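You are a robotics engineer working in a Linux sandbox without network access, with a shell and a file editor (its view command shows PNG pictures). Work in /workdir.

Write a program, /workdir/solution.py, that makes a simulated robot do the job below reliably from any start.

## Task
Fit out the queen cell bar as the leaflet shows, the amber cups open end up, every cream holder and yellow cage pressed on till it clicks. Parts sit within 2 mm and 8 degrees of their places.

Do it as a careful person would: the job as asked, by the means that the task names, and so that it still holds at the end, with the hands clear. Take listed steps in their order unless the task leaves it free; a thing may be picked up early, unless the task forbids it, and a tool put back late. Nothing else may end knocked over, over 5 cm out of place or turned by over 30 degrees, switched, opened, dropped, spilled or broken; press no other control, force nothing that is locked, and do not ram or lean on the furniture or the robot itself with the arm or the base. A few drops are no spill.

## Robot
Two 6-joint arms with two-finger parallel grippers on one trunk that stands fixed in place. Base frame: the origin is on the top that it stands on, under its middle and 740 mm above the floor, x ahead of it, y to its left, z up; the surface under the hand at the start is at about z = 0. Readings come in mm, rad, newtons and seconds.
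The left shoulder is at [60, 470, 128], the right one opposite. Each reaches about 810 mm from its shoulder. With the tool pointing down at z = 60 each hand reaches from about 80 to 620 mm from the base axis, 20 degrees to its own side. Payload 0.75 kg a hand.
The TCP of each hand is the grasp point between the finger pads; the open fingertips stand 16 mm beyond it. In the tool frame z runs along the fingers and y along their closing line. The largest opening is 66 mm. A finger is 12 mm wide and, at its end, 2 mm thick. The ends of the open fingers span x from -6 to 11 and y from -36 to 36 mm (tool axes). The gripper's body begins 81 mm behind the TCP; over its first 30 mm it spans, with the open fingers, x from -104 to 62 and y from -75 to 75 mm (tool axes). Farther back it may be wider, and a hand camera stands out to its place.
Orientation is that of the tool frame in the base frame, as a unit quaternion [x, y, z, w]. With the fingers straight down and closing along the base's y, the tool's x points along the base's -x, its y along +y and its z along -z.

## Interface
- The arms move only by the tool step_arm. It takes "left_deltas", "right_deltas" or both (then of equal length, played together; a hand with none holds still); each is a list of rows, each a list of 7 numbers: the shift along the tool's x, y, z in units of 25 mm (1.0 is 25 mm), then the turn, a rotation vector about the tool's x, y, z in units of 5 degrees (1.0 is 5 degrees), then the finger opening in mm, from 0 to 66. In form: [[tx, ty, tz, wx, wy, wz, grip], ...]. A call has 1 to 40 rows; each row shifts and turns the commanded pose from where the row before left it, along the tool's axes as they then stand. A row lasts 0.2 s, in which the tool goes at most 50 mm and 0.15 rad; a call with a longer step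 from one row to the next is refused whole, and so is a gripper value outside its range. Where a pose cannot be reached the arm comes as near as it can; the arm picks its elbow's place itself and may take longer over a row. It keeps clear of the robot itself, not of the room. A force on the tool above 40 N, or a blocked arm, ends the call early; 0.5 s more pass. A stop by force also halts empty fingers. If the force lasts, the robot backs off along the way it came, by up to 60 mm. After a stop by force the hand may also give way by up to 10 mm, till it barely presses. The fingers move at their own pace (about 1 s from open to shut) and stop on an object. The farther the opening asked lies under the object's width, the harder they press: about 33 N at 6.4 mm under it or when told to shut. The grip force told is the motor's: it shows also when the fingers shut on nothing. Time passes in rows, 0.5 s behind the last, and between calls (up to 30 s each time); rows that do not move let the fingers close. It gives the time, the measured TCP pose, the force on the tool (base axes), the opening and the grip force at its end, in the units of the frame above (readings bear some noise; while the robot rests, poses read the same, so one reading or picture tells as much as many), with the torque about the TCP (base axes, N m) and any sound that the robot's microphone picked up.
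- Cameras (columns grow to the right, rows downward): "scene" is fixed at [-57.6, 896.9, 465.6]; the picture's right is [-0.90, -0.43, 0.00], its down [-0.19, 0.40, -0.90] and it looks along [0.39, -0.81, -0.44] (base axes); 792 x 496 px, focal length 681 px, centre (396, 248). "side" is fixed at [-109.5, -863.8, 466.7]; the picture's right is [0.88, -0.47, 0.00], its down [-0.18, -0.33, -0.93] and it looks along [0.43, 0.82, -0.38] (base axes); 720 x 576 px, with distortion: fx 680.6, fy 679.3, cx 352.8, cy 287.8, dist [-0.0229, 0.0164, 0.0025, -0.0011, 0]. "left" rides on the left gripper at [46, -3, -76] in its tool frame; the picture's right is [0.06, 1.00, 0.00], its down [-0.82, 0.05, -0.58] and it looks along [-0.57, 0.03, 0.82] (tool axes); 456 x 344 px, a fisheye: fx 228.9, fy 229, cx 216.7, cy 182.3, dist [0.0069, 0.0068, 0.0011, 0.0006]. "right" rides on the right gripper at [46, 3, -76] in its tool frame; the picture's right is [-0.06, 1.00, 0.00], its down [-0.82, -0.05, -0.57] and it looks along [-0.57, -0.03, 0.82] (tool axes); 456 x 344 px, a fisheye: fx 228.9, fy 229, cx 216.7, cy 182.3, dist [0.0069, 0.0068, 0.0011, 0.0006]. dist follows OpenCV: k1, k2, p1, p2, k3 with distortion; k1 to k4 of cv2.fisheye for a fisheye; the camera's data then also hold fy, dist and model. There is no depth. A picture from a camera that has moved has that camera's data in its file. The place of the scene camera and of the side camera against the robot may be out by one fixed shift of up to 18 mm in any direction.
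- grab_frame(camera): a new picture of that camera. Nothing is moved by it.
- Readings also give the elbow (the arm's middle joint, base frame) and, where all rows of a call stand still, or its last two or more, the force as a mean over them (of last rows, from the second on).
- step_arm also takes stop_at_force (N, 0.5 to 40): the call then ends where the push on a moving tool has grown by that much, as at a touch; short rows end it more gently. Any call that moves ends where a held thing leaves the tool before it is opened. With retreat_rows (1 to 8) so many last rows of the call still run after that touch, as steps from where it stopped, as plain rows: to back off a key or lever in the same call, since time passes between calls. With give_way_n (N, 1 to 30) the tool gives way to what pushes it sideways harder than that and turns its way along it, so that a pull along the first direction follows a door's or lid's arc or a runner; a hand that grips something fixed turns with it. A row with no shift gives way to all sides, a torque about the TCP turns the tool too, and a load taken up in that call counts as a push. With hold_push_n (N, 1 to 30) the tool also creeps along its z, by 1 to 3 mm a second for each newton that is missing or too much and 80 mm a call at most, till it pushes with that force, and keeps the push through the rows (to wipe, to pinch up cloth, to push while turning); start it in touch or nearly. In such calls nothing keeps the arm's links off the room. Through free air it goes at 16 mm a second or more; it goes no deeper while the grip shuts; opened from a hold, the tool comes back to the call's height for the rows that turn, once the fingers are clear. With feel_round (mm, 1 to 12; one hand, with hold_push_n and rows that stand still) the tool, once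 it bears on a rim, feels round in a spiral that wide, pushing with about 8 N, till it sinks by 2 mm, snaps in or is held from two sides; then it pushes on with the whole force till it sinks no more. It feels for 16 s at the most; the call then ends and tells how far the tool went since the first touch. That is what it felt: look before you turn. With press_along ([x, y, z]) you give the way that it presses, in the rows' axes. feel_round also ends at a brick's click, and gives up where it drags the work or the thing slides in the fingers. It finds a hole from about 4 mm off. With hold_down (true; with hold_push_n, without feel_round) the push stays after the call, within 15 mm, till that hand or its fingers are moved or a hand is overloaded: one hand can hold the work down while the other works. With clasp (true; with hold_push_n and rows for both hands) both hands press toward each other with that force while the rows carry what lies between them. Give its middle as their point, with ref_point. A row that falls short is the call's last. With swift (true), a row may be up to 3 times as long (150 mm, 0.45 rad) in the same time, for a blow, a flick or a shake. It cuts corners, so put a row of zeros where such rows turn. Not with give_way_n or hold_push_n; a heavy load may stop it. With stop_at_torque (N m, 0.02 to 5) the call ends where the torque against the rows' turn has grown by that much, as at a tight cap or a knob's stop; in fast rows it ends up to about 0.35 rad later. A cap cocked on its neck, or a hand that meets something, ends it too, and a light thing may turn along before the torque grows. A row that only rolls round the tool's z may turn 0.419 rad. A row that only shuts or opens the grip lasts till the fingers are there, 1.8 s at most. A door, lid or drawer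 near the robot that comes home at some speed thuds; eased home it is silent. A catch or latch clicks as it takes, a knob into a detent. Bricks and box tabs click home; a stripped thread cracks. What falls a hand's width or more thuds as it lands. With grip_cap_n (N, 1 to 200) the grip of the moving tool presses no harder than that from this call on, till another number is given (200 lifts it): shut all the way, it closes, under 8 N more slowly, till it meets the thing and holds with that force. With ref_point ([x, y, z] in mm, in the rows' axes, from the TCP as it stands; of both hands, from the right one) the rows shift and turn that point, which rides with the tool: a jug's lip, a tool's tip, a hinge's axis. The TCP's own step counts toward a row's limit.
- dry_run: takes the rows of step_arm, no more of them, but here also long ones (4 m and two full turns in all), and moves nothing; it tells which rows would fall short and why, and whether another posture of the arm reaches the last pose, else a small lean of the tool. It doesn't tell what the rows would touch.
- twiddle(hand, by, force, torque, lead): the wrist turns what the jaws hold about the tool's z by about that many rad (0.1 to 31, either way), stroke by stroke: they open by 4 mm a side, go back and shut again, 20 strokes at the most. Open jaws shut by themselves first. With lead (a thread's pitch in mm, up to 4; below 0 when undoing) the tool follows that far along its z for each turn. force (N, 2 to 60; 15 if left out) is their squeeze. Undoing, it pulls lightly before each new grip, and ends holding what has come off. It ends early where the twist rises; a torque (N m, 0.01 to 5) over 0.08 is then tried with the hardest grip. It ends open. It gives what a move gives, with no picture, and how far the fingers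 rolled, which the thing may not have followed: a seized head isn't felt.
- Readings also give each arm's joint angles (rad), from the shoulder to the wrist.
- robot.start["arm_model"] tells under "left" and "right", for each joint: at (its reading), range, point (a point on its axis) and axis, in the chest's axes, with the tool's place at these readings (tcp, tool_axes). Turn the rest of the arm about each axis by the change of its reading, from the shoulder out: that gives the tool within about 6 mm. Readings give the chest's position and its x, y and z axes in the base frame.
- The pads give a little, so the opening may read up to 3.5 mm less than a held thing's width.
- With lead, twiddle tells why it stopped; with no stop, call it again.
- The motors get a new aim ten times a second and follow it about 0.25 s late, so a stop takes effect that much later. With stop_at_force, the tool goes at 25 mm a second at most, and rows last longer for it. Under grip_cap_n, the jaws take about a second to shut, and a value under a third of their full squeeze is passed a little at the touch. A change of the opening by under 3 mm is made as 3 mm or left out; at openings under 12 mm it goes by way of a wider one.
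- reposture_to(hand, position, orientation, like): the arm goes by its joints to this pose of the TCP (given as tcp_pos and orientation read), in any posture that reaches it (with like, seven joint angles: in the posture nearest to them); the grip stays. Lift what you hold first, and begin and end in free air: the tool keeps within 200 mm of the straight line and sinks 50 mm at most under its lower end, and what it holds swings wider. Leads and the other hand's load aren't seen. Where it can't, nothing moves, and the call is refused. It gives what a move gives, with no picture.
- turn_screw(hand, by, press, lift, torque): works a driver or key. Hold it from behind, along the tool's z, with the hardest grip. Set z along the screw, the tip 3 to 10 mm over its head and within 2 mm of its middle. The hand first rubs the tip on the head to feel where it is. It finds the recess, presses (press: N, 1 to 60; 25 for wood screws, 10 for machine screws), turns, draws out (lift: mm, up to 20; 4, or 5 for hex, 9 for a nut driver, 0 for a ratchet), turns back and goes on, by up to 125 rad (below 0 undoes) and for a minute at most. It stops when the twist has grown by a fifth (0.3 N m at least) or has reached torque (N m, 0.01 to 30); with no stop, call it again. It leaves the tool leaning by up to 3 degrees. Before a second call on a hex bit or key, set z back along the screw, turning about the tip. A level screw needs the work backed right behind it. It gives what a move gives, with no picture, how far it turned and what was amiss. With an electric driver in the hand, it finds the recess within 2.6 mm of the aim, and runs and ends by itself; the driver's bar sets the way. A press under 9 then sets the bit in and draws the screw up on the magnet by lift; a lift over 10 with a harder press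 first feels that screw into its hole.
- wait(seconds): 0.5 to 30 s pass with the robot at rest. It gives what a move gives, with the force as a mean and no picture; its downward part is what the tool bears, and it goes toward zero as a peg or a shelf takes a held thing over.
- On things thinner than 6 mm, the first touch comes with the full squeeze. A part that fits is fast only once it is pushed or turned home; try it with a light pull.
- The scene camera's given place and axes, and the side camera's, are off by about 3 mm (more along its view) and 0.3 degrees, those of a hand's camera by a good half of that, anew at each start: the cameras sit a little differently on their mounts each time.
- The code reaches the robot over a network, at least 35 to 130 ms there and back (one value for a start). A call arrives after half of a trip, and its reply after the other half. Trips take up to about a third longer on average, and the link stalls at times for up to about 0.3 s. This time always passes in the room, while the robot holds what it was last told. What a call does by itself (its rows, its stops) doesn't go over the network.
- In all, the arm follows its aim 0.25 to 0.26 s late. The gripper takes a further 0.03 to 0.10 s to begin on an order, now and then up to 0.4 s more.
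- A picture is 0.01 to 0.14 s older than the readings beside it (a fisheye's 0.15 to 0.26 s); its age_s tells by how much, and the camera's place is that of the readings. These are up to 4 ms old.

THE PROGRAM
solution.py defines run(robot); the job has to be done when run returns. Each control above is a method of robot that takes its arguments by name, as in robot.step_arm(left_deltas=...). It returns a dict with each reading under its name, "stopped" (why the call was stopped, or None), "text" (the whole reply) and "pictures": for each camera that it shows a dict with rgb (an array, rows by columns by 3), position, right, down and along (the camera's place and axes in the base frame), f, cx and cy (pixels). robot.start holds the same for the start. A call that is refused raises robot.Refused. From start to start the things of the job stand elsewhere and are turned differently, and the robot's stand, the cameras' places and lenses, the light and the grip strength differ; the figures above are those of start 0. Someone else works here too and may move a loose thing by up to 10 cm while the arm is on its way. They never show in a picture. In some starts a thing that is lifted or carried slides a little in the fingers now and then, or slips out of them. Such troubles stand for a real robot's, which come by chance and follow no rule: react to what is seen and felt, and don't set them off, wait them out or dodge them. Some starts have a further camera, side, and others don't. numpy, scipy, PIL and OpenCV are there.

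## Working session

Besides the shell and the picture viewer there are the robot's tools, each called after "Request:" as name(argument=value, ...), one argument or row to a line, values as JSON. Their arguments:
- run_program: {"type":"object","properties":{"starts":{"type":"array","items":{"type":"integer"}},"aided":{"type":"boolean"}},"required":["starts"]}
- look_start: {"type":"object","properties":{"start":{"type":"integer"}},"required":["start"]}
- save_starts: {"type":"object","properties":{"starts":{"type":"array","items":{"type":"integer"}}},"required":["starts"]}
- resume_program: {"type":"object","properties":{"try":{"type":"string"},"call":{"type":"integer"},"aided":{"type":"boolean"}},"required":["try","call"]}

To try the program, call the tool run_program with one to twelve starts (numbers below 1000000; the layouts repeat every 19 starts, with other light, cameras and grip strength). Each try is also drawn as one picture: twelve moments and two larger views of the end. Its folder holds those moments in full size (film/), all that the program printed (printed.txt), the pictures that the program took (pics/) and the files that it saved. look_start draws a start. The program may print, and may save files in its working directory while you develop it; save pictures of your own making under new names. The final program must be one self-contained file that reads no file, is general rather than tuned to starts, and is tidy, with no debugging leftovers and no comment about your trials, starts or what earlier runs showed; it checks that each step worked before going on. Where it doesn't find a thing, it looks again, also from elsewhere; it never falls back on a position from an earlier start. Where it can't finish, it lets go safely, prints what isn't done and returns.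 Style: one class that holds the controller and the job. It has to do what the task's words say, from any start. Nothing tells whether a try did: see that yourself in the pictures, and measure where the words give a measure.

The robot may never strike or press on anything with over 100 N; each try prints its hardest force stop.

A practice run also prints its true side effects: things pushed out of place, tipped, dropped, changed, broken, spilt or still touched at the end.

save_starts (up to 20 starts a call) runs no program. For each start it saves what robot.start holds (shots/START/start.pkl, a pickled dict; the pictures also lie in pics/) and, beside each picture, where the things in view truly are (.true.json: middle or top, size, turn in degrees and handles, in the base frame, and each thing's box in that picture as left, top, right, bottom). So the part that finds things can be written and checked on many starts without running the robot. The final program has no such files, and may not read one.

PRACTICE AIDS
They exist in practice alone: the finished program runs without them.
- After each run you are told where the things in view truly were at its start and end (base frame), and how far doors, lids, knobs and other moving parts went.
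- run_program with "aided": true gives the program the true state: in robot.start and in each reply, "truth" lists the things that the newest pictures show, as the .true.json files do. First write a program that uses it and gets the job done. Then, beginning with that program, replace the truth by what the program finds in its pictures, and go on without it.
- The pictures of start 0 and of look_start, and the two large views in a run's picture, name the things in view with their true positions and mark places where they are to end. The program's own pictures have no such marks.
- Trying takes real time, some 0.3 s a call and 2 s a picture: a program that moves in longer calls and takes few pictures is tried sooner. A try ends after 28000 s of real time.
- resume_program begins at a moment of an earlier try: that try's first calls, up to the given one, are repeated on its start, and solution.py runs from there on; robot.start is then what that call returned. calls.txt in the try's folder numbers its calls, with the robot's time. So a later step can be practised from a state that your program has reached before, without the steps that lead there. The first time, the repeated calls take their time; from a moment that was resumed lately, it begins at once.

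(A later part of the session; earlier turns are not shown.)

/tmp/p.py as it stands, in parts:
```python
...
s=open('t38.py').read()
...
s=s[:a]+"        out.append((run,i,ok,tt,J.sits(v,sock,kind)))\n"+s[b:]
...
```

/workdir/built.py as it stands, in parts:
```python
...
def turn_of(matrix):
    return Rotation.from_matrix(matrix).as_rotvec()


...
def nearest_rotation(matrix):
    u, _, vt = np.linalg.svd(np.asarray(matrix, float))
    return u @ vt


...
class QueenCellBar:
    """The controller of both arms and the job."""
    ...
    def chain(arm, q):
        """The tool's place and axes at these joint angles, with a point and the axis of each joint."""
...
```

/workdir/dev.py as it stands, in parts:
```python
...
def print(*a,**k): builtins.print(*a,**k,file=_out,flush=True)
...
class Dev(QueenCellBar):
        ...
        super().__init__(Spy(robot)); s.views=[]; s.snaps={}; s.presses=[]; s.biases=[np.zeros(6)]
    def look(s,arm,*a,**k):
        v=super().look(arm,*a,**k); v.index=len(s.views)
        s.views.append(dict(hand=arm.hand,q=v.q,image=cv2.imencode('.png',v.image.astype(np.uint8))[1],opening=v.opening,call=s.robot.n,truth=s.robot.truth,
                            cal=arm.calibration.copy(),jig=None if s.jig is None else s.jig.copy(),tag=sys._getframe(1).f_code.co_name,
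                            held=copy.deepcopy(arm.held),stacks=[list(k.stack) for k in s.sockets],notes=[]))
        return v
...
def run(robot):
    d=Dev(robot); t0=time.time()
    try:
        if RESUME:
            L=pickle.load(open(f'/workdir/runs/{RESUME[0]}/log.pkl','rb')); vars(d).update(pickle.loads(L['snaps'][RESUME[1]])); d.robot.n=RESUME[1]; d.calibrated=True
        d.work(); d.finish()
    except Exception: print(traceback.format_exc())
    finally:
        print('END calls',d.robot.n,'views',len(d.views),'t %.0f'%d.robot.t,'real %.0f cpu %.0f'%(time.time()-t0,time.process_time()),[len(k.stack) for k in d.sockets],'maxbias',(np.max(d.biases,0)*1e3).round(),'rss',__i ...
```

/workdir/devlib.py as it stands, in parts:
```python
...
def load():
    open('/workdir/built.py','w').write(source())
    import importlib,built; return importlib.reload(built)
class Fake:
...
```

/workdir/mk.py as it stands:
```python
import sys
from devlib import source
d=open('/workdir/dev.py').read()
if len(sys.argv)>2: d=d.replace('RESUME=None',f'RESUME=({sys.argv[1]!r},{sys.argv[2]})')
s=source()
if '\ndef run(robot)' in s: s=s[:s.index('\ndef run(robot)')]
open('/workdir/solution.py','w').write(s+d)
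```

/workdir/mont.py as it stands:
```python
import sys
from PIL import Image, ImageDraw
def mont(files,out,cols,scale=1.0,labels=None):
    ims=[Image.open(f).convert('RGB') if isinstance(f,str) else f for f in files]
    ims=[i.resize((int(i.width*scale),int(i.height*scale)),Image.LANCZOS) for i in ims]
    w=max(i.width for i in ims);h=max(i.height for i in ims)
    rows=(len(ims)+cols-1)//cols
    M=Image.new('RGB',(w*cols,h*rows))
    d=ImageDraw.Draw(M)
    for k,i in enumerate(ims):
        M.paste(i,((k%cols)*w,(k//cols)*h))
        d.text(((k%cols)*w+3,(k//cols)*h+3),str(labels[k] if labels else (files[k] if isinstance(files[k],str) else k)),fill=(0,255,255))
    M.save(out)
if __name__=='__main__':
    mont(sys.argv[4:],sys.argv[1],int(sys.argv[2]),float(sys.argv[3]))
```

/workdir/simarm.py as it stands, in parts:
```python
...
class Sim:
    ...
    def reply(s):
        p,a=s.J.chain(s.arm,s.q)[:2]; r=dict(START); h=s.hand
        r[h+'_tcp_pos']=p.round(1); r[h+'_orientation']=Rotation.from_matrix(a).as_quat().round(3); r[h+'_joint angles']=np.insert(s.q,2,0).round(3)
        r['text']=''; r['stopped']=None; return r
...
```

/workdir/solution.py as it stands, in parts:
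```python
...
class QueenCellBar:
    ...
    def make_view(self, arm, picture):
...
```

View /workdir/v_stand.png

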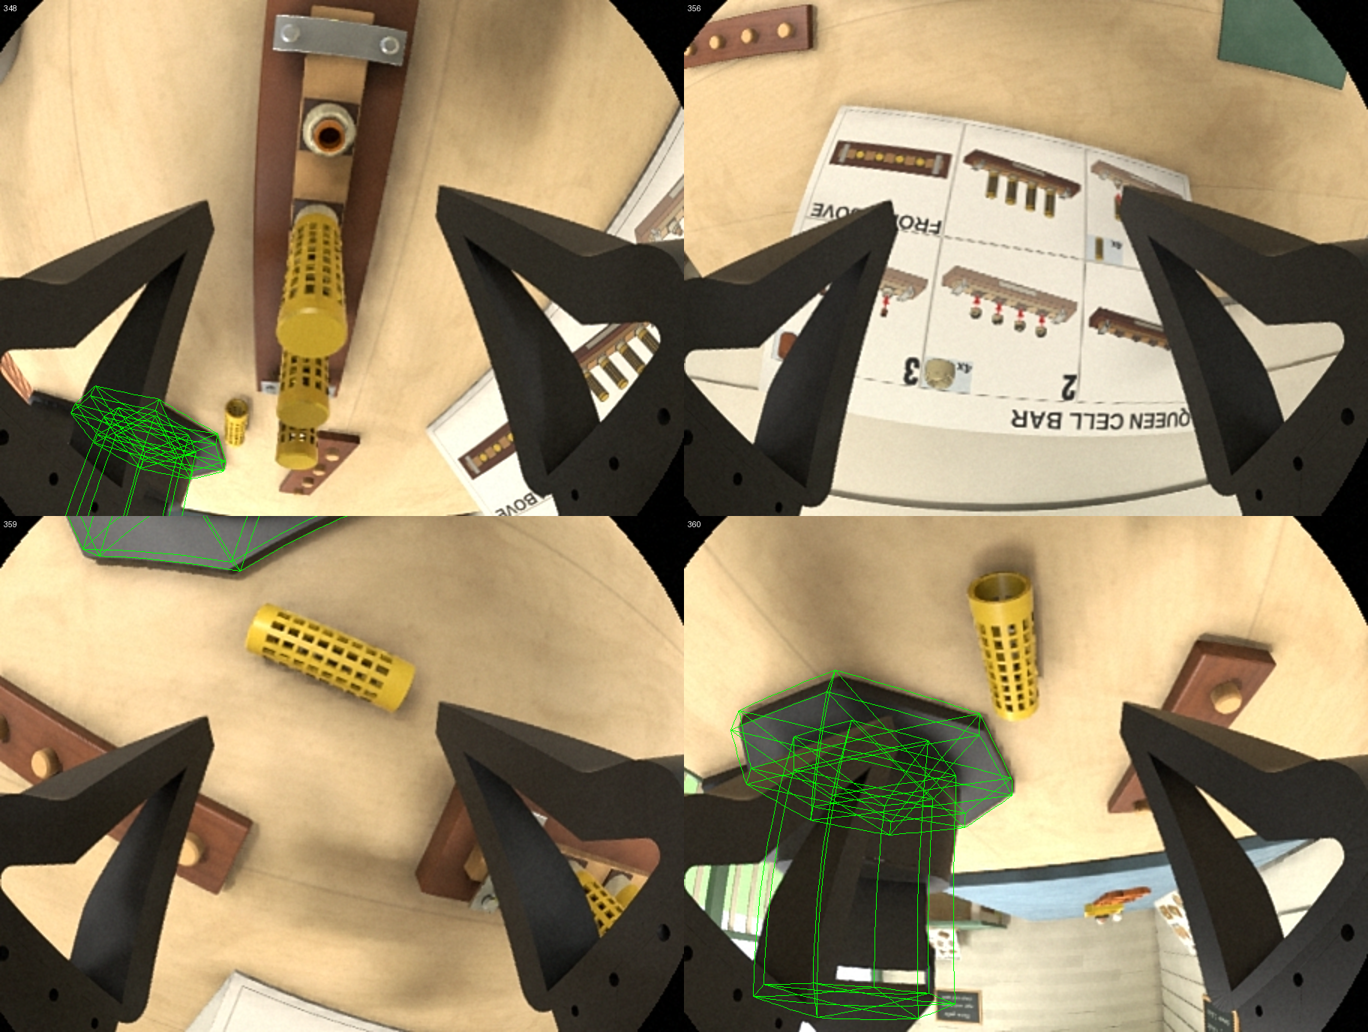

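```bash
cd /workdir && sed -n 1,110p runs/033_start52/out.txt | grep -v "heard\|ident\|pregrasp" | cut -c1-420
```

```text
[43 v11] survey ['white', 'green', 'brown'] ho324,114(0.54) ho189,150(0.46) ho447,120(0.45) ca387,-429(0.43) ca219,-429(0.27) ca180,-342(0.25) cu291,192(0.24) cu264,114(0.24) ca204,-513(0.23) cu255,237(0.21) ho321,-9(0.21) cu147,-3(0.13)
[81 v23] cal right [-0.   0.4 -0.1 -4.8 -0.9 -3.1] [-0.1 -0.2 -1.8 -3. ] [-4.5  0.5  2.6] [-0.1 -0.1  0. ] [ 5  7  2  2  2 19 11  2 11  4 12] [ 259.7 -158.8   -1.6]
[122 v35] cal left [ 0.6  0.9 -0.9 -1.8  0.4 -0.3] [-0.4 -1.3 -6.4  0.2] [ 1.1 -0.9 -0.2] [-0.1  0.1 -0.1] [43  7  2 20 14  3  5  1  3  7 30] [ 251.3 -152.4   -0.2]
[155 v45] survey ['white', 'green', 'brown'] ho333,120(0.68) ho201,156(0.62) ho459,126(0.61) ca402,-450(0.60) ho330,-3(0.60) ca192,-375(0.57) cu267,240(0.43) cu303,195(0.42) ca237,-462(0.40) cu273,117(0.39) cu171,-18(0.36) ca222,-546(0.31)

# [155 v45] t=345 holder [333. 120.  10.] 0.68
[169 v49] move left lift -1.5 h-160 p-0 op37 c0.2 lean 0 -> S75 h-180 tilt 0 c8.5
[179 v51] held [ 0.3  0.2 12.9] d [-3.   0.2  0.4] lean 0.2/0.2 op 20.8 sc 306 sw2/320 T[332 122  46] t0 d[ 1.2 -2.1 -2.1] lw[0.7 0.3 0.6]
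[182 v52] held [-0.5  0.2 14.1] d [-0.8 -0.   1.2] lean 0.2/0.2 op 20.8 sc 285 sw1/284 T[248 -78  77] t1 d[-1.  -1.1 -3. ] 
[182 v52]    gap [-6.1 -3.5 33.2] seat [251.4 -76.   40.6] n198 sh0.92
   press 0:-1.1,-1.4,15.5/0 0:-0.2,-0.4,14.1/0
[188 v53] held [-0.  -0.2 13.6] d [-0.3 -0.4  0.8] lean 0.2/0.2 op 20.8 sc 268 sw2/281 T[253 -76  58] t0 d[ 0.1  0.2 -2.5] 
[188 v53]    gap [ 0.6  0.1 14.7] seat [251.  -76.   40.7] n125 sh0.80
Looking again: a holder does not go home.
   press -2:0.1,1.3,8.1/-1 0:0.0,1.8,7.0/-2 0:0.6,0.1,5.0/7 -2:0.6,0.1,4.9/3 -2:1.8,0.0,3.2/10 -2:2.7,0.1,0.9/12 6:2.4,0.6,0.9/2 9:1.7,0.2,0.8/2 12:1.6,0.2,0.7/16 15:1.5,0.2,0.7/16 18:1.5,0.1,0.7/16 21:1.5,0.0,0.6/22 24:1.4,0.0,0.4/24 27:1.1,0.8,-4.7/22 99:1.3,0.8,-4.6/5
[208 v54] held [-3.8  0.4 11.6] d [-3.8  0.7 -2. ] lean 14.8/0.2 op 20.6 sc 341 sw15/341 T[ 129 -101   46] t23 d[-2.6 -3.8 -7.5] 
Looking again: a place is out of reach.
[213 v55] held [-2.3  0.2  9.6] d [ 1.5 -0.2 -2. ] lean 14.8/14.8 op 20.4 sc 163 sw7/209 T[ 129 -130   45] t9 d[ 0.9 -0.1 -5.1] 
[221 v55] down [ 129.1 -129.     8. ] [ 0. -0.  1.] lw[-0.1 -0.  -0.3]
[257 v65] survey ['white', 'green', 'brown'] ho129,-128(1.00) ho201,153(0.65) ho330,-3(0.59) ca192,-378(0.58) ho456,126(0.57) ca402,-450(0.57) ca237,-462(0.41) cu267,240(0.40) cu303,195(0.39) cu171,-18(0.38) cu273,120(0.38) ca225,-549(0.30)

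# [259 v65] t=533 holder [ 129.1 -129.     8. ] 1.00
[265 v67] move right lift 2.9 h-160 p-0 op37 c0.2 lean 0 -> S25 h-180 tilt 0 c0.2
[279 v69] held [ 3.6 -0.3 13.5] d [ 0.5 -0.3  1.7] lean 0.1/0.1 op 20.4 sc 228 sw0/230 T[ 136 -123   41] t0 d[ 1.4 -2.6  3.1] lw[0.5 0.2 1.2]
[282 v70] held [ 3.5 -0.3 16.4] d [-0.  -0.   2.9] lean 0.1/0.1 op 20.4 sc 427 sw1/442 T[ 254 -123   71] t0 d[ 0.7 -2.6 -0.5] 
[282 v70]    gap [ 4.5  2.5 29.2] seat [ 250.6 -127.6   41.4] n183 sh0.86
   press 0:2.4,1.6,13.7/1 0:-0.7,-0.7,12.6/1 0:-0.5,-0.2,12.5/2
[289 v71] held [ 4.2  0.1 19.1] d [0.6 0.4 5.7] lean 0.1/0.1 op 16.6 sc 454 sw0/447 T[ 250 -126   50] t2 d[ 0.4 -2.7  1.1] 
[289 v71]    gap [-0.1 -0.9  9.5] seat [ 250.7 -127.5   41.6] n157 sh0.90
   press -2:0.6,0.5,8.4/4 -2:0.6,0.3,7.4/5 -2:0.5,0.4,6.4/5 -2:0.5,0.5,6.0/6 6:0.6,0.2,5.9/8 9:0.5,0.2,5.8/9 12:0.4,0.4,4.7/11 15:-0.3,0.4,1.3/11! 18:-0.1,0.4,0.9/17 99:-0.2,0.4,1.1/-1
[303 v72] sits True [-0.4  0.1 -0.6] t1 sc 642 T[ 250 -125   42] t0 d[ 0.7 -2.7 -0.4]
[303 v72] SEATED holder 25.0 T[ 250 -125   42] t0 d[ 1.3 -2.4 -0.3]

# [303 v72] t=589 holder [201. 153.  10.] 0.65
[317 v76] move left lift -1.1 h-180 p-0 op37 c0.2 lean 0 -> S75 h140 tilt 0 c9.3
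[330 v78] held [ 0.9  0.2 12.9] d [-1.6  0.2  0.4] lean -0.0/-0.0 op 20.8 sc 213 sw6/254 T[199 157  40] t0 d[ 1.1 -2.  -0.8] lw[-0.  -0.4  0.4]
[331 v78] BIAS [  2.  22. -30.   2.  18.  -1.] off 4
[335 v79] held [-0.1  0.4 14.4] d [-1.   0.1  1.4] lean -0.0/-0.0 op 20.8 sc 313 sw1/308 T[252 -77  74] t1 d[-0.4 -0.1 -3.1] 
[335 v79]    gap [-1.2 -1.  29.9] seat [251.3 -75.9  40.9] n110 sh0.91
   press 0:0.9,1.5,8.9/1 0:0.9,1.4,8.8/-0 0:1.2,0.0,8.9/0 0:0.3,-1.1,7.4/2 0:0.3,-1.1,7.3/1 0:-0.1,-0.1,4.9/6
[345 v80] held [-0.5  0.  15.1] d [-1.4 -0.2  2.2] lean -0.0/-0.0 op 20.8 sc 280 sw1/284 T[253 -76  49] t1 d[-0.3  0.2 -4. ] 
[345 v80]    gap [-0.1  0.7  3.6] seat [251.2 -76.1  41.5] n70 sh0.74
   press 0:0.3,1.0,13.9/-2 0:0.7,-0.8,15.7/1 0:0.6,-1.0,15.0/-2 0:-0.1,0.4,13.8/-2
[353 v81] held [-0.3  0.  15.2] d [-1.2 -0.2  2.3] lean -0.0/-0.0 op 20.8 sc 292 sw3/302 T[253 -77  59] t1 d[-0.1  0.9 -3.6] 
[353 v81]    gap [ 0.   0.1 13.8] seat [251.3 -76.   41.6] n88 sh0.81
Looking again: a holder does not go home.
   press -2:-0.4,0.2,8.6/2 -2:-0.5,0.1,6.0/3 -2:-0.2,1.3,4.1/1 -2:0.1,0.3,4.1/2 -2:0.3,-0.3,3.4/5 -2:0.7,-0.9,2.2/10 6:0.8,-0.9,2.2/6 9:0.8,-1.0,2.2/9 12:1.2,-0.9,0.2/11 15:0.8,-1.2,-1.1/15 18:0.8,-1.2,-1.2/17 21:0.7,-1.2,-1.3/19 24:0.6,-1.3,-1.5/24 27:0.5,-1.2,-1.5/23 99:0.6,-1.2,-1.4/5
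[373 v82] held [-1.3  0.6 14.4] d [-1.   0.6 -0.9] lean 14.7/-0.0 op 20.8 sc 314 sw15/314 T[ 130 -101   46] t24 d[-0.7 -3.1 -4.5] 
Looking again: a place is out of reach.
[378 v83] held [-0.9  0.4 14.6] d [ 0.4 -0.2  0.3] lean 14.7/14.7 op 20.8 sc 184 sw9/217 T[ 129 -128   40] t10 d[ 0.5 -0.7 -3.8] 
[387 v83] down [ 129.1 -130.1    8. ] [-0. -0.  1.] lw[-0.1  1.1 -2.2]
[423 v93] survey ['white', 'green', 'brown'] ho129,-130(1.00) ho330,-3(0.62) ca402,-450(0.59) ho459,126(0.57) ca192,-378(0.57) cu303,195(0.41) cu267,240(0.40) ca237,-462(0.39) cu273,120(0.38) cu171,-18(0.37) ca222,-549(0.31)

# [425 v93] t=786 holder [ 129.1 -130.1    8. ] 1.00
[431 v95] move right lift 2.4 h-160 p-0 op37 c0.2 lean 0 -> S-25 h-180 tilt 0 c0.2
[440 v97] held [ 2.9 -0.4 14.2] d [ 0.9 -0.4  0.7] lean -0.1/-0.1 op 21.0 sc 232 sw5/248 T[ 132 -129   40] t0 d[ 0.9 -2.3  1.4] lw[-0.6  0.2 -0.5]
[443 v98] held [ 1.6 -0.2 15.7] d [-1.3  0.2  1.5] lean -0.1/-0.1 op 20.4 sc 372 sw0/372 T[ 250 -176   69] t0 d[ 0.3 -2.2  1.3] 
[443 v98]    gap [-0.2 -0.4 28.3] seat [ 250.7 -177.5   41.5] n169 sh0.85
   press 0:0.7,0.2,13.2/1 0:-0.7,-0.4,12.4/1 0:-0.5,-0.5,12.3/1 0:-0.6,-0.6,12.2/1 0:-0.6,-0.9,12.0/0 0:-0.6,-0.9,12.0/1 0:1.0,0.8,11.7/2 0:-0.1,-0.0,11.8/0
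[455 v99] held [ 1.7 -0.2 16. ] d [-1.1  0.3  1.8] lean -0.1/-0.1 op 20.4 sc 412 sw2/433 T[ 249 -176   53] t0 d[ 1.3 -2.3 -0.1] 
[455 v99]    gap [-0.6 -0.3 11.6] seat [ 250.8 -177.6   41.4] n155 sh0.92
   press -2:0.6,1.4,10.3/2 0:0.4,0.8,9.6/2 -2:0.1,0.2,7.6/2 -2:0.2,0.3,6.5/5 -2:0.2,0.4,6.1/7 -2:0.1,0.4,5.1/11 6:0.3,0.2,4.1/10 9:0.2,0.6,3.6/13 12:0.2,0.4,0.7/11! 15:0.2,0.4,0.6/19 99:0.2,0.4,0.7/3
[470 v100] sits True [-0.5  0.  -0.7] t1 sc 637 T[ 250 -175   42] t0 d[ 0.6 -2.6 -0.5]
[470 v100] SEATED holder -25.0 T[ 250 -175   42] t0 d[ 1.2 -2.4 -0.3]

# [470 v100] t=843 holder [330.  -3.  10.] 0.62
[476 v102] move right lift 0.5 h-240 p-0 op37 c0.4 lean 0 -> S75 h-180 tilt 0 c0.4
[493 v104] held [ 2.2 -0.5 13. ] d [-0.  -0.5  0.6] lean 0.1/0.1 op 21.0 sc 262 sw0/266 T[330  -1  42] t0 d[ 0.4 -1.1  0.5] lw[-1.1 -0.2  0.6]
[496 v105] held [ 1.9 -0.3 13.6] d [-0.2  0.2  0.6] lean 0.1/0.1 op 21.0 sc 339 sw1/346 T[251 -72  73] t1 d[-0.4 -2.2 -0.1] 
[496 v105]    gap [ 0.8  4.2 31.3] seat [250.4 -77.6  41.6] n146 sh0.98
   press 0:-0.4,0.8,11.7/1 0:-0.4,0.7,11.6/1 0:-0.4,0.6,11.5/1 0:-0.1,0.2,11.3/1
[504 v106] held [ 1.4 -0.2 15.9] d [-0.7  0.3  2.9] lean 0.1/0.1 op 21.0 sc 419 sw2/436 T[250 -76  53] t1 d[-0.7 -2.3 -2.4] 
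[504 v106]    gap [-0.7 -0.1  9. ] seat [250.4 -77.5  41.4] n125 sh0.95
   press 0:-1.0,-0.9,13.3/-3 0:-0.0,1.1,13.9/-2 0:-0.5,-0.4,14.4/-3 0:-0.3,-0.3,14.8/-4
[512 v107] held [ 1.9 -0.2 14.2] d [-0.3  0.3  1.1] lean 0.1/0.1 op 21.0 sc 378 sw2/383 T[250 -75  59] t1 d[ 0.2 -2.9 -0.8] 
[512 v107]    gap [ 0.4 -0.  16.3] seat [250.4 -77.5  41.8] n134 sh0.98
   press -2:0.9,0.9,14.7/0 0:0.9,0.9,14.7/0 0:1.0,1.2,14.7/0 0:0.9,1.1,14.6/1 -2:-0.2,0.3,14.3/2 -2:0.1,0.7,11.5/2 -2:0.3,1.4,9.2/2 0:-0.1,0.4,6.6/2 -2:-0.2,0.2,5.1/3 -2:-0.4,0.6,4.4/6 -2:-0.4,0.6,4.3/8 6:-0.4,0.6,4.2/7 9:-0.2,0.5,3.8/10 12:-0.3,0.5,2.0/14 15:-0.3,0.5,-1.2/12! 18:-0.3,0.5,-1.3/15 99:-0.3,0.5,-1.1/1
[533 v108] sits True [-0.5  0.  -0.5] t2 sc 666 T[250 -75  42] t1 d[ 0.5 -2.3 -0.4]
[533 v108] SEATED holder 75.0 T[250 -75  42] t1 d[ 1.5 -2.4 -0.3]

# [533 v108] t=921 holder [459. 126.  10.] 0.57
Looking again: no holder is where one seemed to be.
[580 v121] survey ['white', 'green', 'brown'] ho396,141(0.63) ca402,-450(0.60) ca192,-375(0.55) cu267,240(0.41) cu273,120(0.40) ca237,-462(0.40) cu303,195(0.39) cu171,-18(0.36) ca222,-546(0.31)

# [582 v121] t=1026 holder [396. 141.  10.] 0.63
[589 v123] move left lift -1.6 h80 p-0 op37 c0.3 lean 0 -> [156.  87.] h40 tilt 0 c4.3
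[601 v125] held [ 1.5  0.1 13.7] d [-1.1  0.1  0.6] lean -0.1/-0.1 op 20.8 sc 217 sw1/220 T[394 142  39] t0 d[ 2.9 -0.8 -1.4] lw[-0.3 -0.  -0.2]
[604 v126] held [ 1.2  0.3 14.7] d [-0.2  0.2  1. ] lean -0.1/-0.1 op 20.8 sc 174 sw3/183 T[154  90  39] t0 d[ 1.4 -2.5 -1.8] 
[611 v126] down [155.6  87.8   8. ] [ 0. -0.  1.] lw[ 0.4 -0.8  1.2]

# [613 v126] t=1078 holder [155.6  87.8   8. ] 1.00
```

```bash
cd /workdir && sed -n 1,14p runs/033_start57/out.txt | cut -c1-250; for s in 51 62; do echo == $s; grep -B12 -A14 "does not sit" runs/033_start$s/out.txt | grep -v "heard" | cut -c1-400 | head -70; done
```

```text
[43 v11] survey ['white', 'green', 'brown'] ho279,456(0.50) ca450,-432(0.38) ca381,-489(0.35) ho363,498(0.34) ho435,-84(0.33) cu540,300(0.25) ca285,-387(0.21) ho561,-711(0.19) cu270,321(0.19) cu510,306(0.17) ca444,-24(0.16) cu252,213(0.12)
[87 v24] cal right [-0.   0.7 -1.4  4.2  1.4 -0.7] [-0.9 -1.4 -3.2 -1.1] [0.3 1.1 2.5] [-0.2  0.1  0. ] [29 12  7 13 13 22  4 10  4 20  2] [290.5  11.    1.3]
[137 v40] cal left [0. 0. 0. 0. 0. 0.] [0. 0. 0. 0.] [-0.1  0.   1. ] [ 0.   0.  -0.1] [] [290.5  11.    1.3]
Looking again: the left arm could not be calibrated.
[183 v52] survey ['white', 'green', 'brown'] ho279,459(0.56) ca447,-396(0.53) ca378,-453(0.53) ca276,-348(0.53) ho408,-57(0.36) ho363,501(0.32) cu537,300(0.25) ho105,-690(0.21) cu270,321(0.18) cu84,-675(0.16) cu510,306(0.16) ca411,3(0.15)
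[220 v63] cal right [-0.   0.6 -1.4  4.2  1.4 -0.6] [-0.7 -0.9 -2.9 -2.7] [0.3 1.2 2.6] [-0.1  0.1  0.1] [ 1  7 16  7  9  4 20  5  5  6  5] [290.5  10.7   1.2]
[269 v77] cal left [-0.4 -0.3  0.  -0.1  0.1  5.8] [ 0.5  0.2  2.5 -1.7] [ 0.  -0.2  0.7] [ 0.  -0.  -0.1] [ 1  6  9 12  3  3  7  7 24 11  4] [302.6   2.8   0. ]
[306 v87] survey ['white', 'green', 'brown'] ho276,465(0.66) ho357,498(0.65) ho327,231(0.62) ca447,-405(0.55) ca276,-354(0.51) ca375,-462(0.50) ca426,-6(0.49) cu528,315(0.49) ho417,-66(0.44) cu282,327(0.39) cu270,258(0.38) cu243,216(0.34)

# [308 v87] t=620 holder [276. 465.  10.] 0.66
[315 v89] ident left [274.5 464.9   7.7] tilt 6 az -175 sc 436 lead 146 T[276 463   8] t0 d[-1.5  1.9 -0.3]
[315 v89] move left lift -0.3 h-260 p-0 op37 c0.4 lean 0 -> S75 h0 tilt 0 c0.6
[318 v90] pregrasp shift [-0.9 -0.1  0. ] sc 265 T[276 463   8] t0 d[-2.5  1.8 -0.3]
[327 v91] held [ 2.1 -0.3 13. ] d [-0.  -0.3  0.7] lean 0.3/0.3 op 20.8 sc 177 sw3/180 T[276 462  42] t0 d[-1.9  3.  -1.1] lw[0.5 0.5 0.7]
== 51
[521 v110] ident left [456.7 100.1   6.7] tilt 2 az -176 sc 734 lead 316 T[456  97   7] t0 d[ 0.7  3.1 -0.3]
[521 v110] move left lift 0.2 h-140 p-15 op27 c0.8 lean 15 -> S75 h-180 tilt 0 c0.4
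[524 v111] pregrasp shift [0.3 0.4 0. ] sc 447 T[456  97   7] t0 d[ 1.   3.4 -0.3]
[530 v112] held [-4.7  0.2 17.5] d [-4.7  0.2  0.1] lean 15.1/15.1 op 11.1 sc 232 sw5/292 T[455  97  32] t0 d[ 0.2  2.9 -3.3] lw[-0.3 -0.1  0. ]
[533 v113] held [-4.   0.1 15.2] d [ 0.6 -0.1 -2.3] lean 15.1/15.1 op 11.1 sc 227 sw6/277 T[298 -26  84] t0 d[ 1.3  2.2 -1.5] 
[533 v113]    gap [-5.4 -0.7 30.4] seat [302.5 -23.1  52. ] n124 sh0.79
   press 0:-0.0,0.0,10.1/2
[538 v114] held [-4.6  0.1 16.9] d [ 0.  -0.1 -0.6] lean 15.1/15.1 op 11.1 sc 299 sw7/334 T[303 -25  63] t0 d[ 1.8  2.2 -2.7] 
[538 v114]    gap [-0.2  0.1  8.2] seat [302.4 -22.9  51.9] n108 sh0.81
   press -2:0.1,0.1,7.7/2 -2:0.3,-0.3,7.1/2 -2:0.4,-0.9,6.6/3 -2:-0.3,0.6,2.5/2 -2:-0.2,0.3,0.9/4 -2:0.4,-0.3,1.0/7 -2:0.8,-0.7,0.5/10 -2:1.2,-1.2,0.4/9 -2:1.2,-0.9,-0.3/10 99:1.1,-0.8,-0.1/2
[552 v115] sits False [-1.1  0.3 -0. ] t46 sc 284 T[299 -25  53] t48 d[ 3.5  2.3 -0.9]
[555 v116] sits False [-1.2  0.2  0.7] t49 sc 281 T[299 -25  53] t48 d[ 3.8  1.9 -1.4]
A cup does not sit right; it is taken up again.
[555 v116] SEATED cup 75.0 T[299 -25  53] t48 d[ 3.4  2.3 -1.5]

# [555 v116] t=890 cup [302.4 -22.7  51.5] 2.00
[561 v118] ident left [301.8 -22.6  53.2] tilt 46 az 169 sc 554 lead 38 T[299 -25  53] t48 d[2.8 2.4 0.2]
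[564 v119] ident left [301.8 -22.7  53. ] tilt 50 az 167 sc 824 lead 390 T[299 -25  53] t48 d[2.8 2.3 0. ]
[564 v119] move left lift -5.5 h-13 p45 op27 c3.1 lean 5 -> [156. -75.] h0 tilt 0 c2.5
[567 v120] pregrasp shift [ 0.5 -0.4  0. ] sc 412 T[299 -25  53] t48 d[3.2 1.9 0. ]
[571 v120] missed op 16.8 lw[ 0.5 -0.3  0.5]
Looking again: the fingers did not get the cup.
[609 v130] survey ['white', 'green', 'brown'] cu301,-22(1.00) ca441,-333(0.63) ca417,-66(0.56) ca375,-240(0.55) cu384,51(0.53) cu282,288(0.50) ca282,-465(0.49) cu297,210(0.44)

# [611 v130] t=1000 cup [384.  51.  10.] 0.53
[617 v132] ident right [385.4  50.6   6.8] tilt 5 az -80 sc 663 lead 175 T[383  48   7] t0 d[ 2.4  2.6 -0.2]
[617 v132] move right lift 0.3 h-100 p-15 op27 c0.8 lean 15 -> S25 h0 tilt 0 c0.4
== 62
[526 v111] ident left [311.7 288.6  12. ] tilt 2 az -155 sc 771 lead 392 T[313 287  12] t0 d[-1.3  1.6  0. ]
[526 v111] move left lift 0.5 h-200 p-15 op27 c0.9 lean 15 -> S25 h160 tilt 0 c1.5
[529 v112] pregrasp shift [0.2 0.5 0. ] sc 435 T[313 287  12] t0 d[-1.   2.1  0. ]
[537 v113] held [-1.6  0.4 17.2] d [-1.1  0.4 -0.8] lean 15.2/15.2 op 11.1 sc 262 sw5/279 T[312 289  38] t0 d[-2.1  2.3 -1. ] lw[-0.5  0.3 -0.7]
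[540 v114] held [-1.6  0.2 17.4] d [-0.1 -0.2  0.2] lean 15.2/15.2 op 11.1 sc 226 sw6/241 T[251 -76  88] t1 d[-2.7  2.1 -1.5] 
[540 v114]    gap [-1.6 -2.  34.2] seat [248.2 -73.3  51.8] n149 sh0.80
   press 0:0.7,-0.5,12.6/1 0:0.7,-0.5,12.5/0 0:0.7,-0.4,12.3/1 0:0.2,-0.1,12.0/1
[548 v115] held [-1.7  0.1 17.2] d [-0.1 -0.2  0. ] lean 15.2/15.2 op 11.1 sc 212 sw7/235 T[253 -74  66] t1 d[-2.9  2.5 -2.2] 
[548 v115]    gap [-0.1  0.4 12.6] seat [248.3 -73.4  51.3] n134 sh0.76
   press -2:0.1,-0.5,11.8/3 -2:-0.1,0.9,7.2/1 -2:-0.2,0.5,4.5/2 -2:0.2,-0.2,2.9/4 -2:1.0,-1.3,2.9/7 -2:1.0,-1.5,2.8/5 -2:1.1,-1.5,2.8/10 99:1.0,-0.3,4.9/-1
[560 v116] sits False [-1.9 -0.7 -0.4] t45 sc 271 T[249 -76  53] t46 d[-0.8  2.5 -1.4]
[563 v117] sits False [-1.  -0.6  0.2] t47 sc 364 T[249 -76  53] t46 d[-0.9  2.5 -1.4]
A cup does not sit right; it is taken up again.
[563 v117] SEATED cup 25.0 T[249 -76  53] t46 d[-0.6  1.9 -1.5]

# [563 v117] t=999 cup [248.4 -74.1  51.5] 2.00
[569 v119] ident left [247.1 -74.5  50.9] tilt 40 az -165 sc 687 lead 193 T[249 -76  53] t46 d[-1.9  1.5 -2.1]
[569 v119] move left lift 0.0 h-5 p15 op27 c3.7 lean 23 -> [ 129. -129.] h80 tilt 0 c3.7
[572 v120] pregrasp shift [ 0.1 -1.1  0. ] sc 307 T[249 -76  53] t46 d[-1.8  0.4 -2.1]
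[576 v120] missed op 17.2 lw[-0.1  0.6 -0.8]
Looking again: the fingers did not get the cup.
[584 v121] sits False [0.9 1.1 0.6] t15 sc 401 T[250 -25  51] t0 d[-1.8  0.6  0.9]
[587 v122] sits True [ 0.  -0.3  1.4] t7 sc 303 T[250 -25  51] t0 d[-1.7  1.3  0.5]
[621 v132] survey ['white', 'green', 'brown'] cu247,-74(1.00) ca336,-108(0.62) ca387,-222(0.60) ca372,-315(0.55) ca372,-537(0.48) cu309,237(0.43) cu306,189(0.40)

# [623 v132] t=1113 cup [247.1 -74.5  50.9] 1.00
[629 v134] ident right [247.3 -74.5  53.3] tilt 47 az -171 sc 725 lead 285 T[249 -76  53] t46 d[-1.7  1.5  0.3]
--
[806 v166] ident left [308.7 239.3  12.5] tilt 1 az -125 sc 783 lead 318 T[310 238  12] t0 d[-1.3  1.3  0.5]
[806 v166] move left lift 1.0 h-40 p-25 op27 c1.4 lean 25 -> S-25 h140 tilt 0 c2.7
[809 v167] pregrasp shift [-0.4 -0.6  0. ] sc 443 T[310 238  12] t0 d[-1.7  0.7  0.5]
[816 v168] held [-3.5  0.3 17.2] d [-1.9  0.3 -0.6] lean 25.1/25.1 op 11.3 sc 311 sw2/314 T[312 240  37] t1 d[-2.5  1.1 -1. ] lw[-0.2 -0.6 -0.5]
[819 v169] held [-3.6  0.4 17. ] d [-0.1  0.1 -0.2] lean 25.1/25.1 op 11.3 sc 362 sw2/361 T[ 250 -124   84] t1 d[-1.6  1.  -0.4] 
[819 v169]    gap [-2.5 -0.8 29.6] seat [ 249.  -123.4   53.7] n87 sh0.73
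   press 0:0.6,1.1,10.3/1 0:0.2,2.0,7.5/0 0:0.2,-0.7,8.1/1 0:0.2,-0.6,7.9/2 0:0.2,-0.6,7.7/2 0:-1.1,1.0,6.8/0 0:-1.1,1.0,6.6/0 0:0.3,-0.5,7.2/1 0:0.3,-0.4,7.1/0
[832 v170] held [-3.7  0.5 17. ] d [-0.2  0.1 -0.2] lean 25.1/25.1 op 11.3 sc 389 sw2/392 T[ 253 -124   62] t1 d[-1.6  1.1 -1.1] 
[832 v170]    gap [ 0.4 -0.3  7.7] seat [ 248.8 -123.5   52.8] n93 sh0.79
   press -2:0.9,-0.4,6.2/3 -2:0.2,1.5,2.0/0 -2:0.3,-0.3,2.0/4 -2:0.5,-0.8,1.9/6 -2:0.9,-1.9,1.6/8 -2:0.7,-2.0,0.7/5 -2:0.4,-1.8,-0.6/7 99:0.4,-1.5,-0.4/-1
[844 v171] sits False [-1.5 -0.2 -0. ] t45 sc 279 T[ 248 -125   53] t48 d[ 0.3  1.5 -0.1]
[847 v172] sits False [-1.6  0.1 -0. ] t44 sc 322 T[ 248 -125   53] t48 d[ 0.3  1.4 -0.2]
A cup does not sit right; it is taken up again.
[847 v172] SEATED cup -25.0 T[ 248 -125   53] t48 d[ 0.3  0.9 -1.5]

# [847 v172] t=1450 cup [ 248.3 -124.1   51.5] 2.00
[853 v174] ident left [ 246.6 -124.1   51.5] tilt 44 az 170 sc 519 lead 123 T[ 248 -125   53] t48 d[-1.4  0.9 -1.5]
[853 v174] move left lift 0.0 h-10 p45 op27 c3.1 lean -1 -> [156. -75.] h-40 tilt 0 c4.1
[856 v175] pregrasp shift [1.8 0.4 0. ] sc 391 T[ 248 -125   53] t48 d[ 0.4  1.2 -1.5]
[863 v176] held [ 6.3  0.5 15. ] d [-1.7  0.5 -2.4] lean -1.4/-1.4 op 10.9 sc 204 sw1/209 T[ 247 -123   77] t46 d[-0.4 -0.2 -1.2] lw[0.1 0.3 0.1]
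[866 v177] held [ 6.5  0.4 14. ] d [ 0.1 -0.  -1. ] lean -1.4/-1.4 op 10.9 sc 198 sw2/201 T[160 -76  43] t2 d[-1.6  0.3 -0.8] 
[869 v177] down [155.7 -74.1   6.5] [0. 0. 1.] lw[ 0.3 -0.9  0.6]

# [871 v177] t=1503 cup [155.7 -74.1   6.5] 1.00
[877 v179] ident left [155.6 -73.9   5.7] tilt 2 az -135 sc 736 lead 273 T[157 -75   7] t0 d[-1.4  1.1 -1.3]
[884 v181] ident right [156.2 -74.    7. ] tilt 3 az 69 sc 721 lead 255 T[157 -75   7] t0 d[-0.8  1.  -0. ]
[884 v181] move right lift 0.5 h-120 p-15 op27 c0.9 lean 15 -> S-25 h-180 tilt 0 c0.4
```

```bash
cd /workdir && sed -n 180,192p runs/033_start52/calls.txt | cut -c1-300; ls runs/033_start52/pics | sed -n 108,116p; cat runs/033_start52/pics/$(ls runs/033_start52/pics | grep json | sed -n 58p); cat > t54.py <<'E'
import re,glob,sys,numpy as np
np.set_printoptions(precision=1,suppress=True,linewidth=200)
num=lambda s:np.array([float(x) for x in s.split()])
for f in sorted(sum([glob.glob(f'/workdir/runs/{r}_start*/out.txt') for r in sys.argv[1:]],[])):
    R={'left':[],'right':[]}; hand=None
    for l in open(f):
        m=re.search(r'\] move (\w+)',l)
        if m: hand=m[1]; hd=re.search(r'-> \S+ h(-?\d+)',l)
        m=re.search(r'\] held .* T\[([^\]]*)\] t\d+ d\[([^\]]*)\]',l)
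        if m: c=num(m[1])+num(m[2])
        m=re.search(r'gap \[([^\]]*)\] seat \[([^\]]*)\]',l)
        if m and num(m[1])[2]<20: R[hand].append(c-num(m[2])-num(m[1]))
    print(f.split('/')[-2],*['%s n%d mean %s sd %s'%(h,len(v),np.mean(v,0),np.std(v,0)) for h,v in R.items() if v])
E
python3 t54.py 032 033
```

```text
180 411.2 s step_arm
181 412.0 s step_arm
182 412.2 s grab_frame
183 414.5 s step_arm
184 415.3 s step_arm
185 416.1 s step_arm
186 417.0 s step_arm
187 417.8 s step_arm
188 418.0 s grab_frame
189 419.3 s step_arm
190 420.2 s step_arm
191 421.0 s step_arm
192 421.9 s step_arm
1107_right.png
1111_right.json
1111_right.png
1114_right.json
1114_right.png
1117_right.json
1117_right.png
1123_right.json
1123_right.png
{"position": [412.2, -450.1, 156.3], "right": [0.8797, -0.4698, -0.0727], "down": [-0.4612, -0.8806, 0.1094], "along": [-0.1153, -0.0627, -0.9914], "f": 228.9, "cx": 216.7, "cy": 182.3, "fy": 229.0, "dist": [0.0069, 0.0068, 0.0011, 0.0006], "model": "fisheye", "age_s": 0.17}032_start39 left n10 mean [ 0.4 -0.5  0. ] sd [0.5 0.6 0.2] right n6 mean [0.1 0.1 0.1] sd [0.7 0.2 0.1]
032_start40 left n5 mean [ 0.2  0.8 -0.1] sd [0.3 0.2 0.3] right n13 mean [ 0.2 -0.   0.2] sd [0.3 0.5 0.2]
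032_start41 left n10 mean [-0.3 -0.8 -0.3] sd [0.5 0.6 0.1] right n8 mean [0.  0.1 0.2] sd [0.4 0.1 0.1]
032_start42 left n7 mean [-0.1 -1.2  0.2] sd [0.4 0.7 0.1] right n8 mean [-0.6  0.3 -0.1] sd [0.4 0.3 0.1]
032_start43 left n6 mean [-0.3 -0.9 -0.3] sd [0.4 0.5 0.2] right n10 mean [-0.1  0.2 -0. ] sd [0.3 0.3 0.2]
032_start44 left n2 mean [-0.5  1.1  0.2] sd [0.1 0.2 0.1] right n13 mean [ 0.1 -0.1  0.1] sd [0.4 0.5 0.2]
032_start45 left n7 mean [ 1.2  0.6 -0. ] sd [1.1 0.6 0.2] right n16 mean [ 0.4 -0.3 -0. ] sd [0.3 0.2 0.2]
032_start46 left n3 mean [ 0.1  0.7 -0.1] sd [0.2 0.2 0. ] right n11 mean [-0.   0.  -0.2] sd [0.3 0.4 0.2]
032_start47 left n10 mean [-1.  -0.8 -0.2] sd [0.9 0.6 0.1] right n8 mean [-0.   0.3  0.1] sd [0.3 0.4 0.2]
032_start48 left n13 mean [-0.9 -1.4 -0.3] sd [0.6 0.9 0.2] right n6 mean [ 0.1  0.3 -0.1] sd [0.2 0.2 0.2]
032_start49 left n7 mean [-0.8  0.1 -0. ] sd [0.5 0.2 0.1] right n7 mean [ 0.4 -0.  -0. ] sd [0.3 0.3 0.2]
032_start50 left n10 mean [-0.5 -0.8 -0.1] sd [0.6 0.4 0.2] right n7 mean [ 0.2  0.3 -0.2] sd [0.4 0.3 0.1]
033_start51 left n9 mean [ 1.1 -0.2  0.2] sd [1.3 0.4 0.2] right n13 mean [-0.1 -0.3 -0.3] sd [0.4 0.2 0.2]
033_start52 left n8 mean [ 1.5 -0.2  0.1] sd [0.1 0.2 0.2] right n13 mean [-0.3 -0.3  0. ] sd [0.5 0.3 0.1]
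033_start53 left n12 mean [-1.6 -1.  -0.3] sd [0.7 0.5 0.2] right n9 mean [-0.   0.4  0. ] sd [0.3 0.4 0.1]
033_start54 left n10 mean [ 0.5  1.1 -0. ] sd [0.4 0.9 0.2] right n12 mean [ 0.2 -0.1 -0.1] sd [0.1 0.7 0.1]
033_start55 left n11 mean [ 1.1 -0.5  0.5] sd [0.9 0.4 0.2] right n9 mean [-0.6 -0.5  0.1] sd [0.2 0.3 0.2]
033_start56 left n11 mean [-1.5 -0.2 -0.2] sd [0.5 0.2 0.2] right n12 mean [ 0.8 -0.   0.1] sd [0.5 0.2 0.2]
033_start57 left n12 mean [ 0.5 -0.6  0.2] sd [0.2 0.5 0.2] right n9 mean [-0.   0.  -0.2] sd [0.2 0.2 0.1]
033_start58 left n12 mean [ 0.5  0.6 -0. ] sd [0.4 0.7 0.1] right n5 mean [ 0.2 -0.2  0.1] sd [0.2 0.4 0.1]
033_start59 left n4 mean [-1.1  0.4 -0.3] sd [1.1 0.3 0.1] right n11 mean [0.  0.1 0.3] sd [0.2 0.2 0.1]
033_start60 left n8 mean [-0.6 -0.1 -0.3] sd [0.7 0.3 0.1] right n10 mean [-0.   0.   0.1] sd [0.2 0.3 0.1]
033_start61 left n8 mean [-0.1 -0.2  0.1] sd [0.2 0.2 0.2] right n8 mean [-0.3 -0.4 -0.1] sd [0.3 0.3 0.1]
033_start62 left n7 mean [1.4 1.  0. ] sd [0.9 0.6 0.2] right n12 mean [-0.4 -0.2  0.1] sd [0.4 0.2 0.2]
```

```bash
cd /workdir && cat > t55.py <<'E'
from devlib import *
M=load()
for f in sorted(glob.glob('/workdir/runs/03[23]_start*/log.pkl')):
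    L=pickle.load(open(f,'rb')); J=M.QueenCellBar(Fake(L['start'])); out=[]
    for h,a in J.arms.items():
        p=L['start']['pictures'][h]; tcp,ax=J.chain(a,a.q)[:2]
        axes=M.nearest_rotation(np.array([p['right'],p['down'],p['along']]).T)
        l=L['lens'][h]
        out+= [h,l['place'],'start',ax.T@(np.array(p['position'])-tcp),'drot',np.degrees(M.turn_of(l['axes']@(ax.T@axes).T))]
    print(f.split('/')[-2][-2:],*out)
E
python3 t55.py
```

```text
39 left [ 46.19  -3.5  -76.68] start [ 46.09  -3.55 -76.62] drot [-0.02  0.    0.  ] right [ 46.7    3.04 -76.27] start [ 46.71   2.85 -76.5 ] drot [ 0.07  0.04 -0.1 ]
40 left [ 46.48  -2.31 -76.71] start [ 46.39  -2.23 -76.59] drot [ 0.04 -0.02 -0.  ] right [ 46.55   2.35 -76.32] start [ 46.5    2.49 -76.14] drot [-0.01  0.03 -0.01]
41 left [ 46.93  -3.54 -76.88] start [ 46.85  -3.73 -76.71] drot [-0.04 -0.03 -0.  ] right [ 46.49   3.19 -76.36] start [ 46.61   3.05 -76.57] drot [0.06 0.05 0.01]
42 left [ 46.33  -3.7  -76.41] start [ 46.38  -3.72 -76.53] drot [ 0.   -0.01 -0.01] right [ 46.67   2.96 -76.55] start [ 46.6    2.96 -76.49] drot [-0.01  0.07  0.06]
43 left [ 46.25  -3.88 -76.94] start [ 46.28  -3.82 -76.82] drot [-0.02 -0.01 -0.01] right [ 46.34   2.95 -76.43] start [ 46.69   3.03 -76.46] drot [-0.01  0.04  0.01]
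44 left [ 46.83  -1.81 -76.59] start [ 46.63  -2.11 -76.51] drot [ 0.    0.03 -0.01] right [ 46.45   2.44 -76.32] start [ 46.32   2.36 -76.12] drot [ 0.03  0.03 -0.02]
45 left [ 46.05  -1.71 -76.9 ] start [ 46.4   -1.55 -76.78] drot [ 0.02  0.01 -0.02] right [ 46.5    2.58 -76.49] start [ 46.43   2.45 -76.53] drot [-0.01  0.11 -0.03]
46 left [ 46.56  -2.09 -76.6 ] start [ 46.63  -2.13 -76.61] drot [ 0.03 -0.   -0.01] right [ 46.47   2.57 -76.21] start [ 46.83   2.6  -76.16] drot [ 0.04 -0.01  0.04]
47 left [ 47.3   -3.3  -76.92] start [ 47.4   -3.29 -76.96] drot [ 0.01  0.   -0.01] right [ 46.04   3.22 -76.43] start [ 46.19   3.   -76.51] drot [-0.01  0.04 -0.02]
48 left [ 47.19  -3.78 -76.87] start [ 47.13  -3.72 -76.86] drot [-0.02  0.   -0.  ] right [ 46.31   2.92 -76.47] start [ 46.26   3.   -76.23] drot [-0.03 -0.01  0.02]
49 left [ 47.3   -2.58 -76.48] start [ 47.33  -2.84 -76.28] drot [0.02 0.01 0.  ] right [ 46.2    2.73 -76.33] start [ 46.23   2.89 -76.39] drot [0.03 0.02 0.02]
50 left [ 46.85  -3.7  -76.68] start [ 46.85  -3.7  -76.65] drot [ 0.02 -0.02  0.02] right [ 46.52   3.09 -76.62] start [ 46.49   2.96 -76.47] drot [ 0.01 -0.04 -0.04]
51 left [ 45.39  -2.72 -76.61] start [ 45.41  -2.75 -76.7 ] drot [ 0.03 -0.03 -0.02] right [ 46.94   2.77 -76.65] start [ 46.68   2.64 -76.55] drot [-0.   -0.06 -0.01]
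52 left [ 45.74  -2.61 -76.36] start [ 45.74  -2.7  -76.41] drot [ 0.01 -0.01 -0.01] right [ 46.79   2.48 -76.21] start [ 46.85   2.54 -76.24] drot [ 0.03  0.01 -0.01]
53 left [ 47.27  -3.38 -77.03] start [ 47.24  -3.43 -77.01] drot [ 0.02  0.02 -0.02] right [ 46.24   3.09 -76.55] start [ 46.07   3.09 -76.6 ] drot [ 0.02 -0.04 -0.02]
54 left [ 46.58  -1.73 -76.81] start [ 46.56  -1.82 -76.66] drot [ 0.06  0.01 -0.02] right [ 46.47   2.14 -76.6 ] start [ 46.41   2.42 -76.48] drot [ 0.04 -0.04 -0.07]
55 left [ 45.47  -2.93 -76.37] start [ 45.47  -3.02 -76.47] drot [-0.   -0.   -0.01] right [ 46.58   2.44 -76.4 ] start [ 47.16   2.86 -76.52] drot [ 0.07  0.04 -0.02]
56 left [ 47.21  -2.88 -76.75] start [ 47.24  -2.86 -76.79] drot [-0.03  0.03 -0.01] right [ 46.05   2.94 -76.45] start [ 45.97   2.84 -76.39] drot [ 0.02 -0.02 -0.  ]
57 left [ 46.01  -3.38 -76.47] start [ 46.02  -3.34 -76.35] drot [ 0.03  0.05 -0.02] right [ 46.56   2.91 -76.46] start [ 46.97   2.66 -76.29] drot [-0.03  0.05  0.04]
58 left [ 46.37  -1.92 -76.63] start [ 46.34  -1.88 -76.55] drot [-0.01  0.03  0.02] right [ 46.65   2.43 -76.26] start [ 46.76   2.47 -76.22] drot [-0.05 -0.01  0.01]
59 left [ 47.76  -2.93 -76.9 ] start [ 47.71  -2.88 -76.86] drot [ 0.    0.01 -0.01] right [ 46.05   3.   -76.34] start [ 46.06   3.03 -76.32] drot [ 0.01  0.02 -0.01]
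60 left [ 47.35  -3.24 -76.77] start [ 47.22  -3.2  -76.79] drot [-0.04 -0.03  0.01] right [ 46.13   3.3  -76.36] start [ 46.23   3.2  -76.36] drot [ 0.01  0.02 -0.01]
61 left [ 45.65  -2.66 -76.55] start [ 45.61  -2.6  -76.62] drot [ 0.  0. -0.] right [ 46.71   2.49 -76.37] start [ 46.77   2.53 -76.39] drot [-0.01  0.03 -0.06]
62 left [ 45.56  -1.95 -76.87] start [ 45.61  -1.93 -76.89] drot [-0.01 -0.   -0.01] right [ 46.53   2.48 -76.49] start [ 46.59   2.45 -76.55] drot [-0.01  0.   -0.  ]
```

```bash
cd /workdir && python3 - <<'E'
s=open('dev.py').read()
if 'raw=' not in s:
    s=s.replace('''    def look(s,arm,*a,**k):''','''    def make_view(s,arm,picture):
        s.raw=dict(pic={k:v for k,v in picture.items() if k!='rgb'},q=arm.q.copy(),**{k:s.reply[arm.hand+'_'+k] for k in ('tcp_pos','orientation','joint angles')})
        return super().make_view(arm,picture)
    def look(s,arm,*a,**k):''').replace("s.views.append(dict(hand=arm.hand,","s.views.append(dict(raw=s.raw,hand=arm.hand,")
    open('dev.py','w').write(s)
E
python3 mk.py && sed -i 's/        d.work(); d.finish()/        d.prepare(0); d.overview(0)/' solution.py && tail -8 solution.py
```

```text
    d=Dev(robot); t0=time.time()
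    try:
        if RESUME:
            L=pickle.load(open(f'/workdir/runs/{RESUME[0]}/log.pkl','rb')); vars(d).update(pickle.loads(L['snaps'][RESUME[1]])); d.robot.n=RESUME[1]; d.calibrated=True
        d.prepare(0); d.overview(0)
    except Exception: print(traceback.format_exc())
    finally:
        print('END calls',d.robot.n,'views',len(d.views),'t %.0f'%d.robot.t,'real %.0f cpu %.0f'%(time.time()-t0,time.process_time()),[len(k.stack) for k in d.sockets],'maxbias',(np.max(d.biases,0)*1e3).round(),'rss',__import__('resource').getrusage(0).ru_maxrss//1024); d.dump()
```

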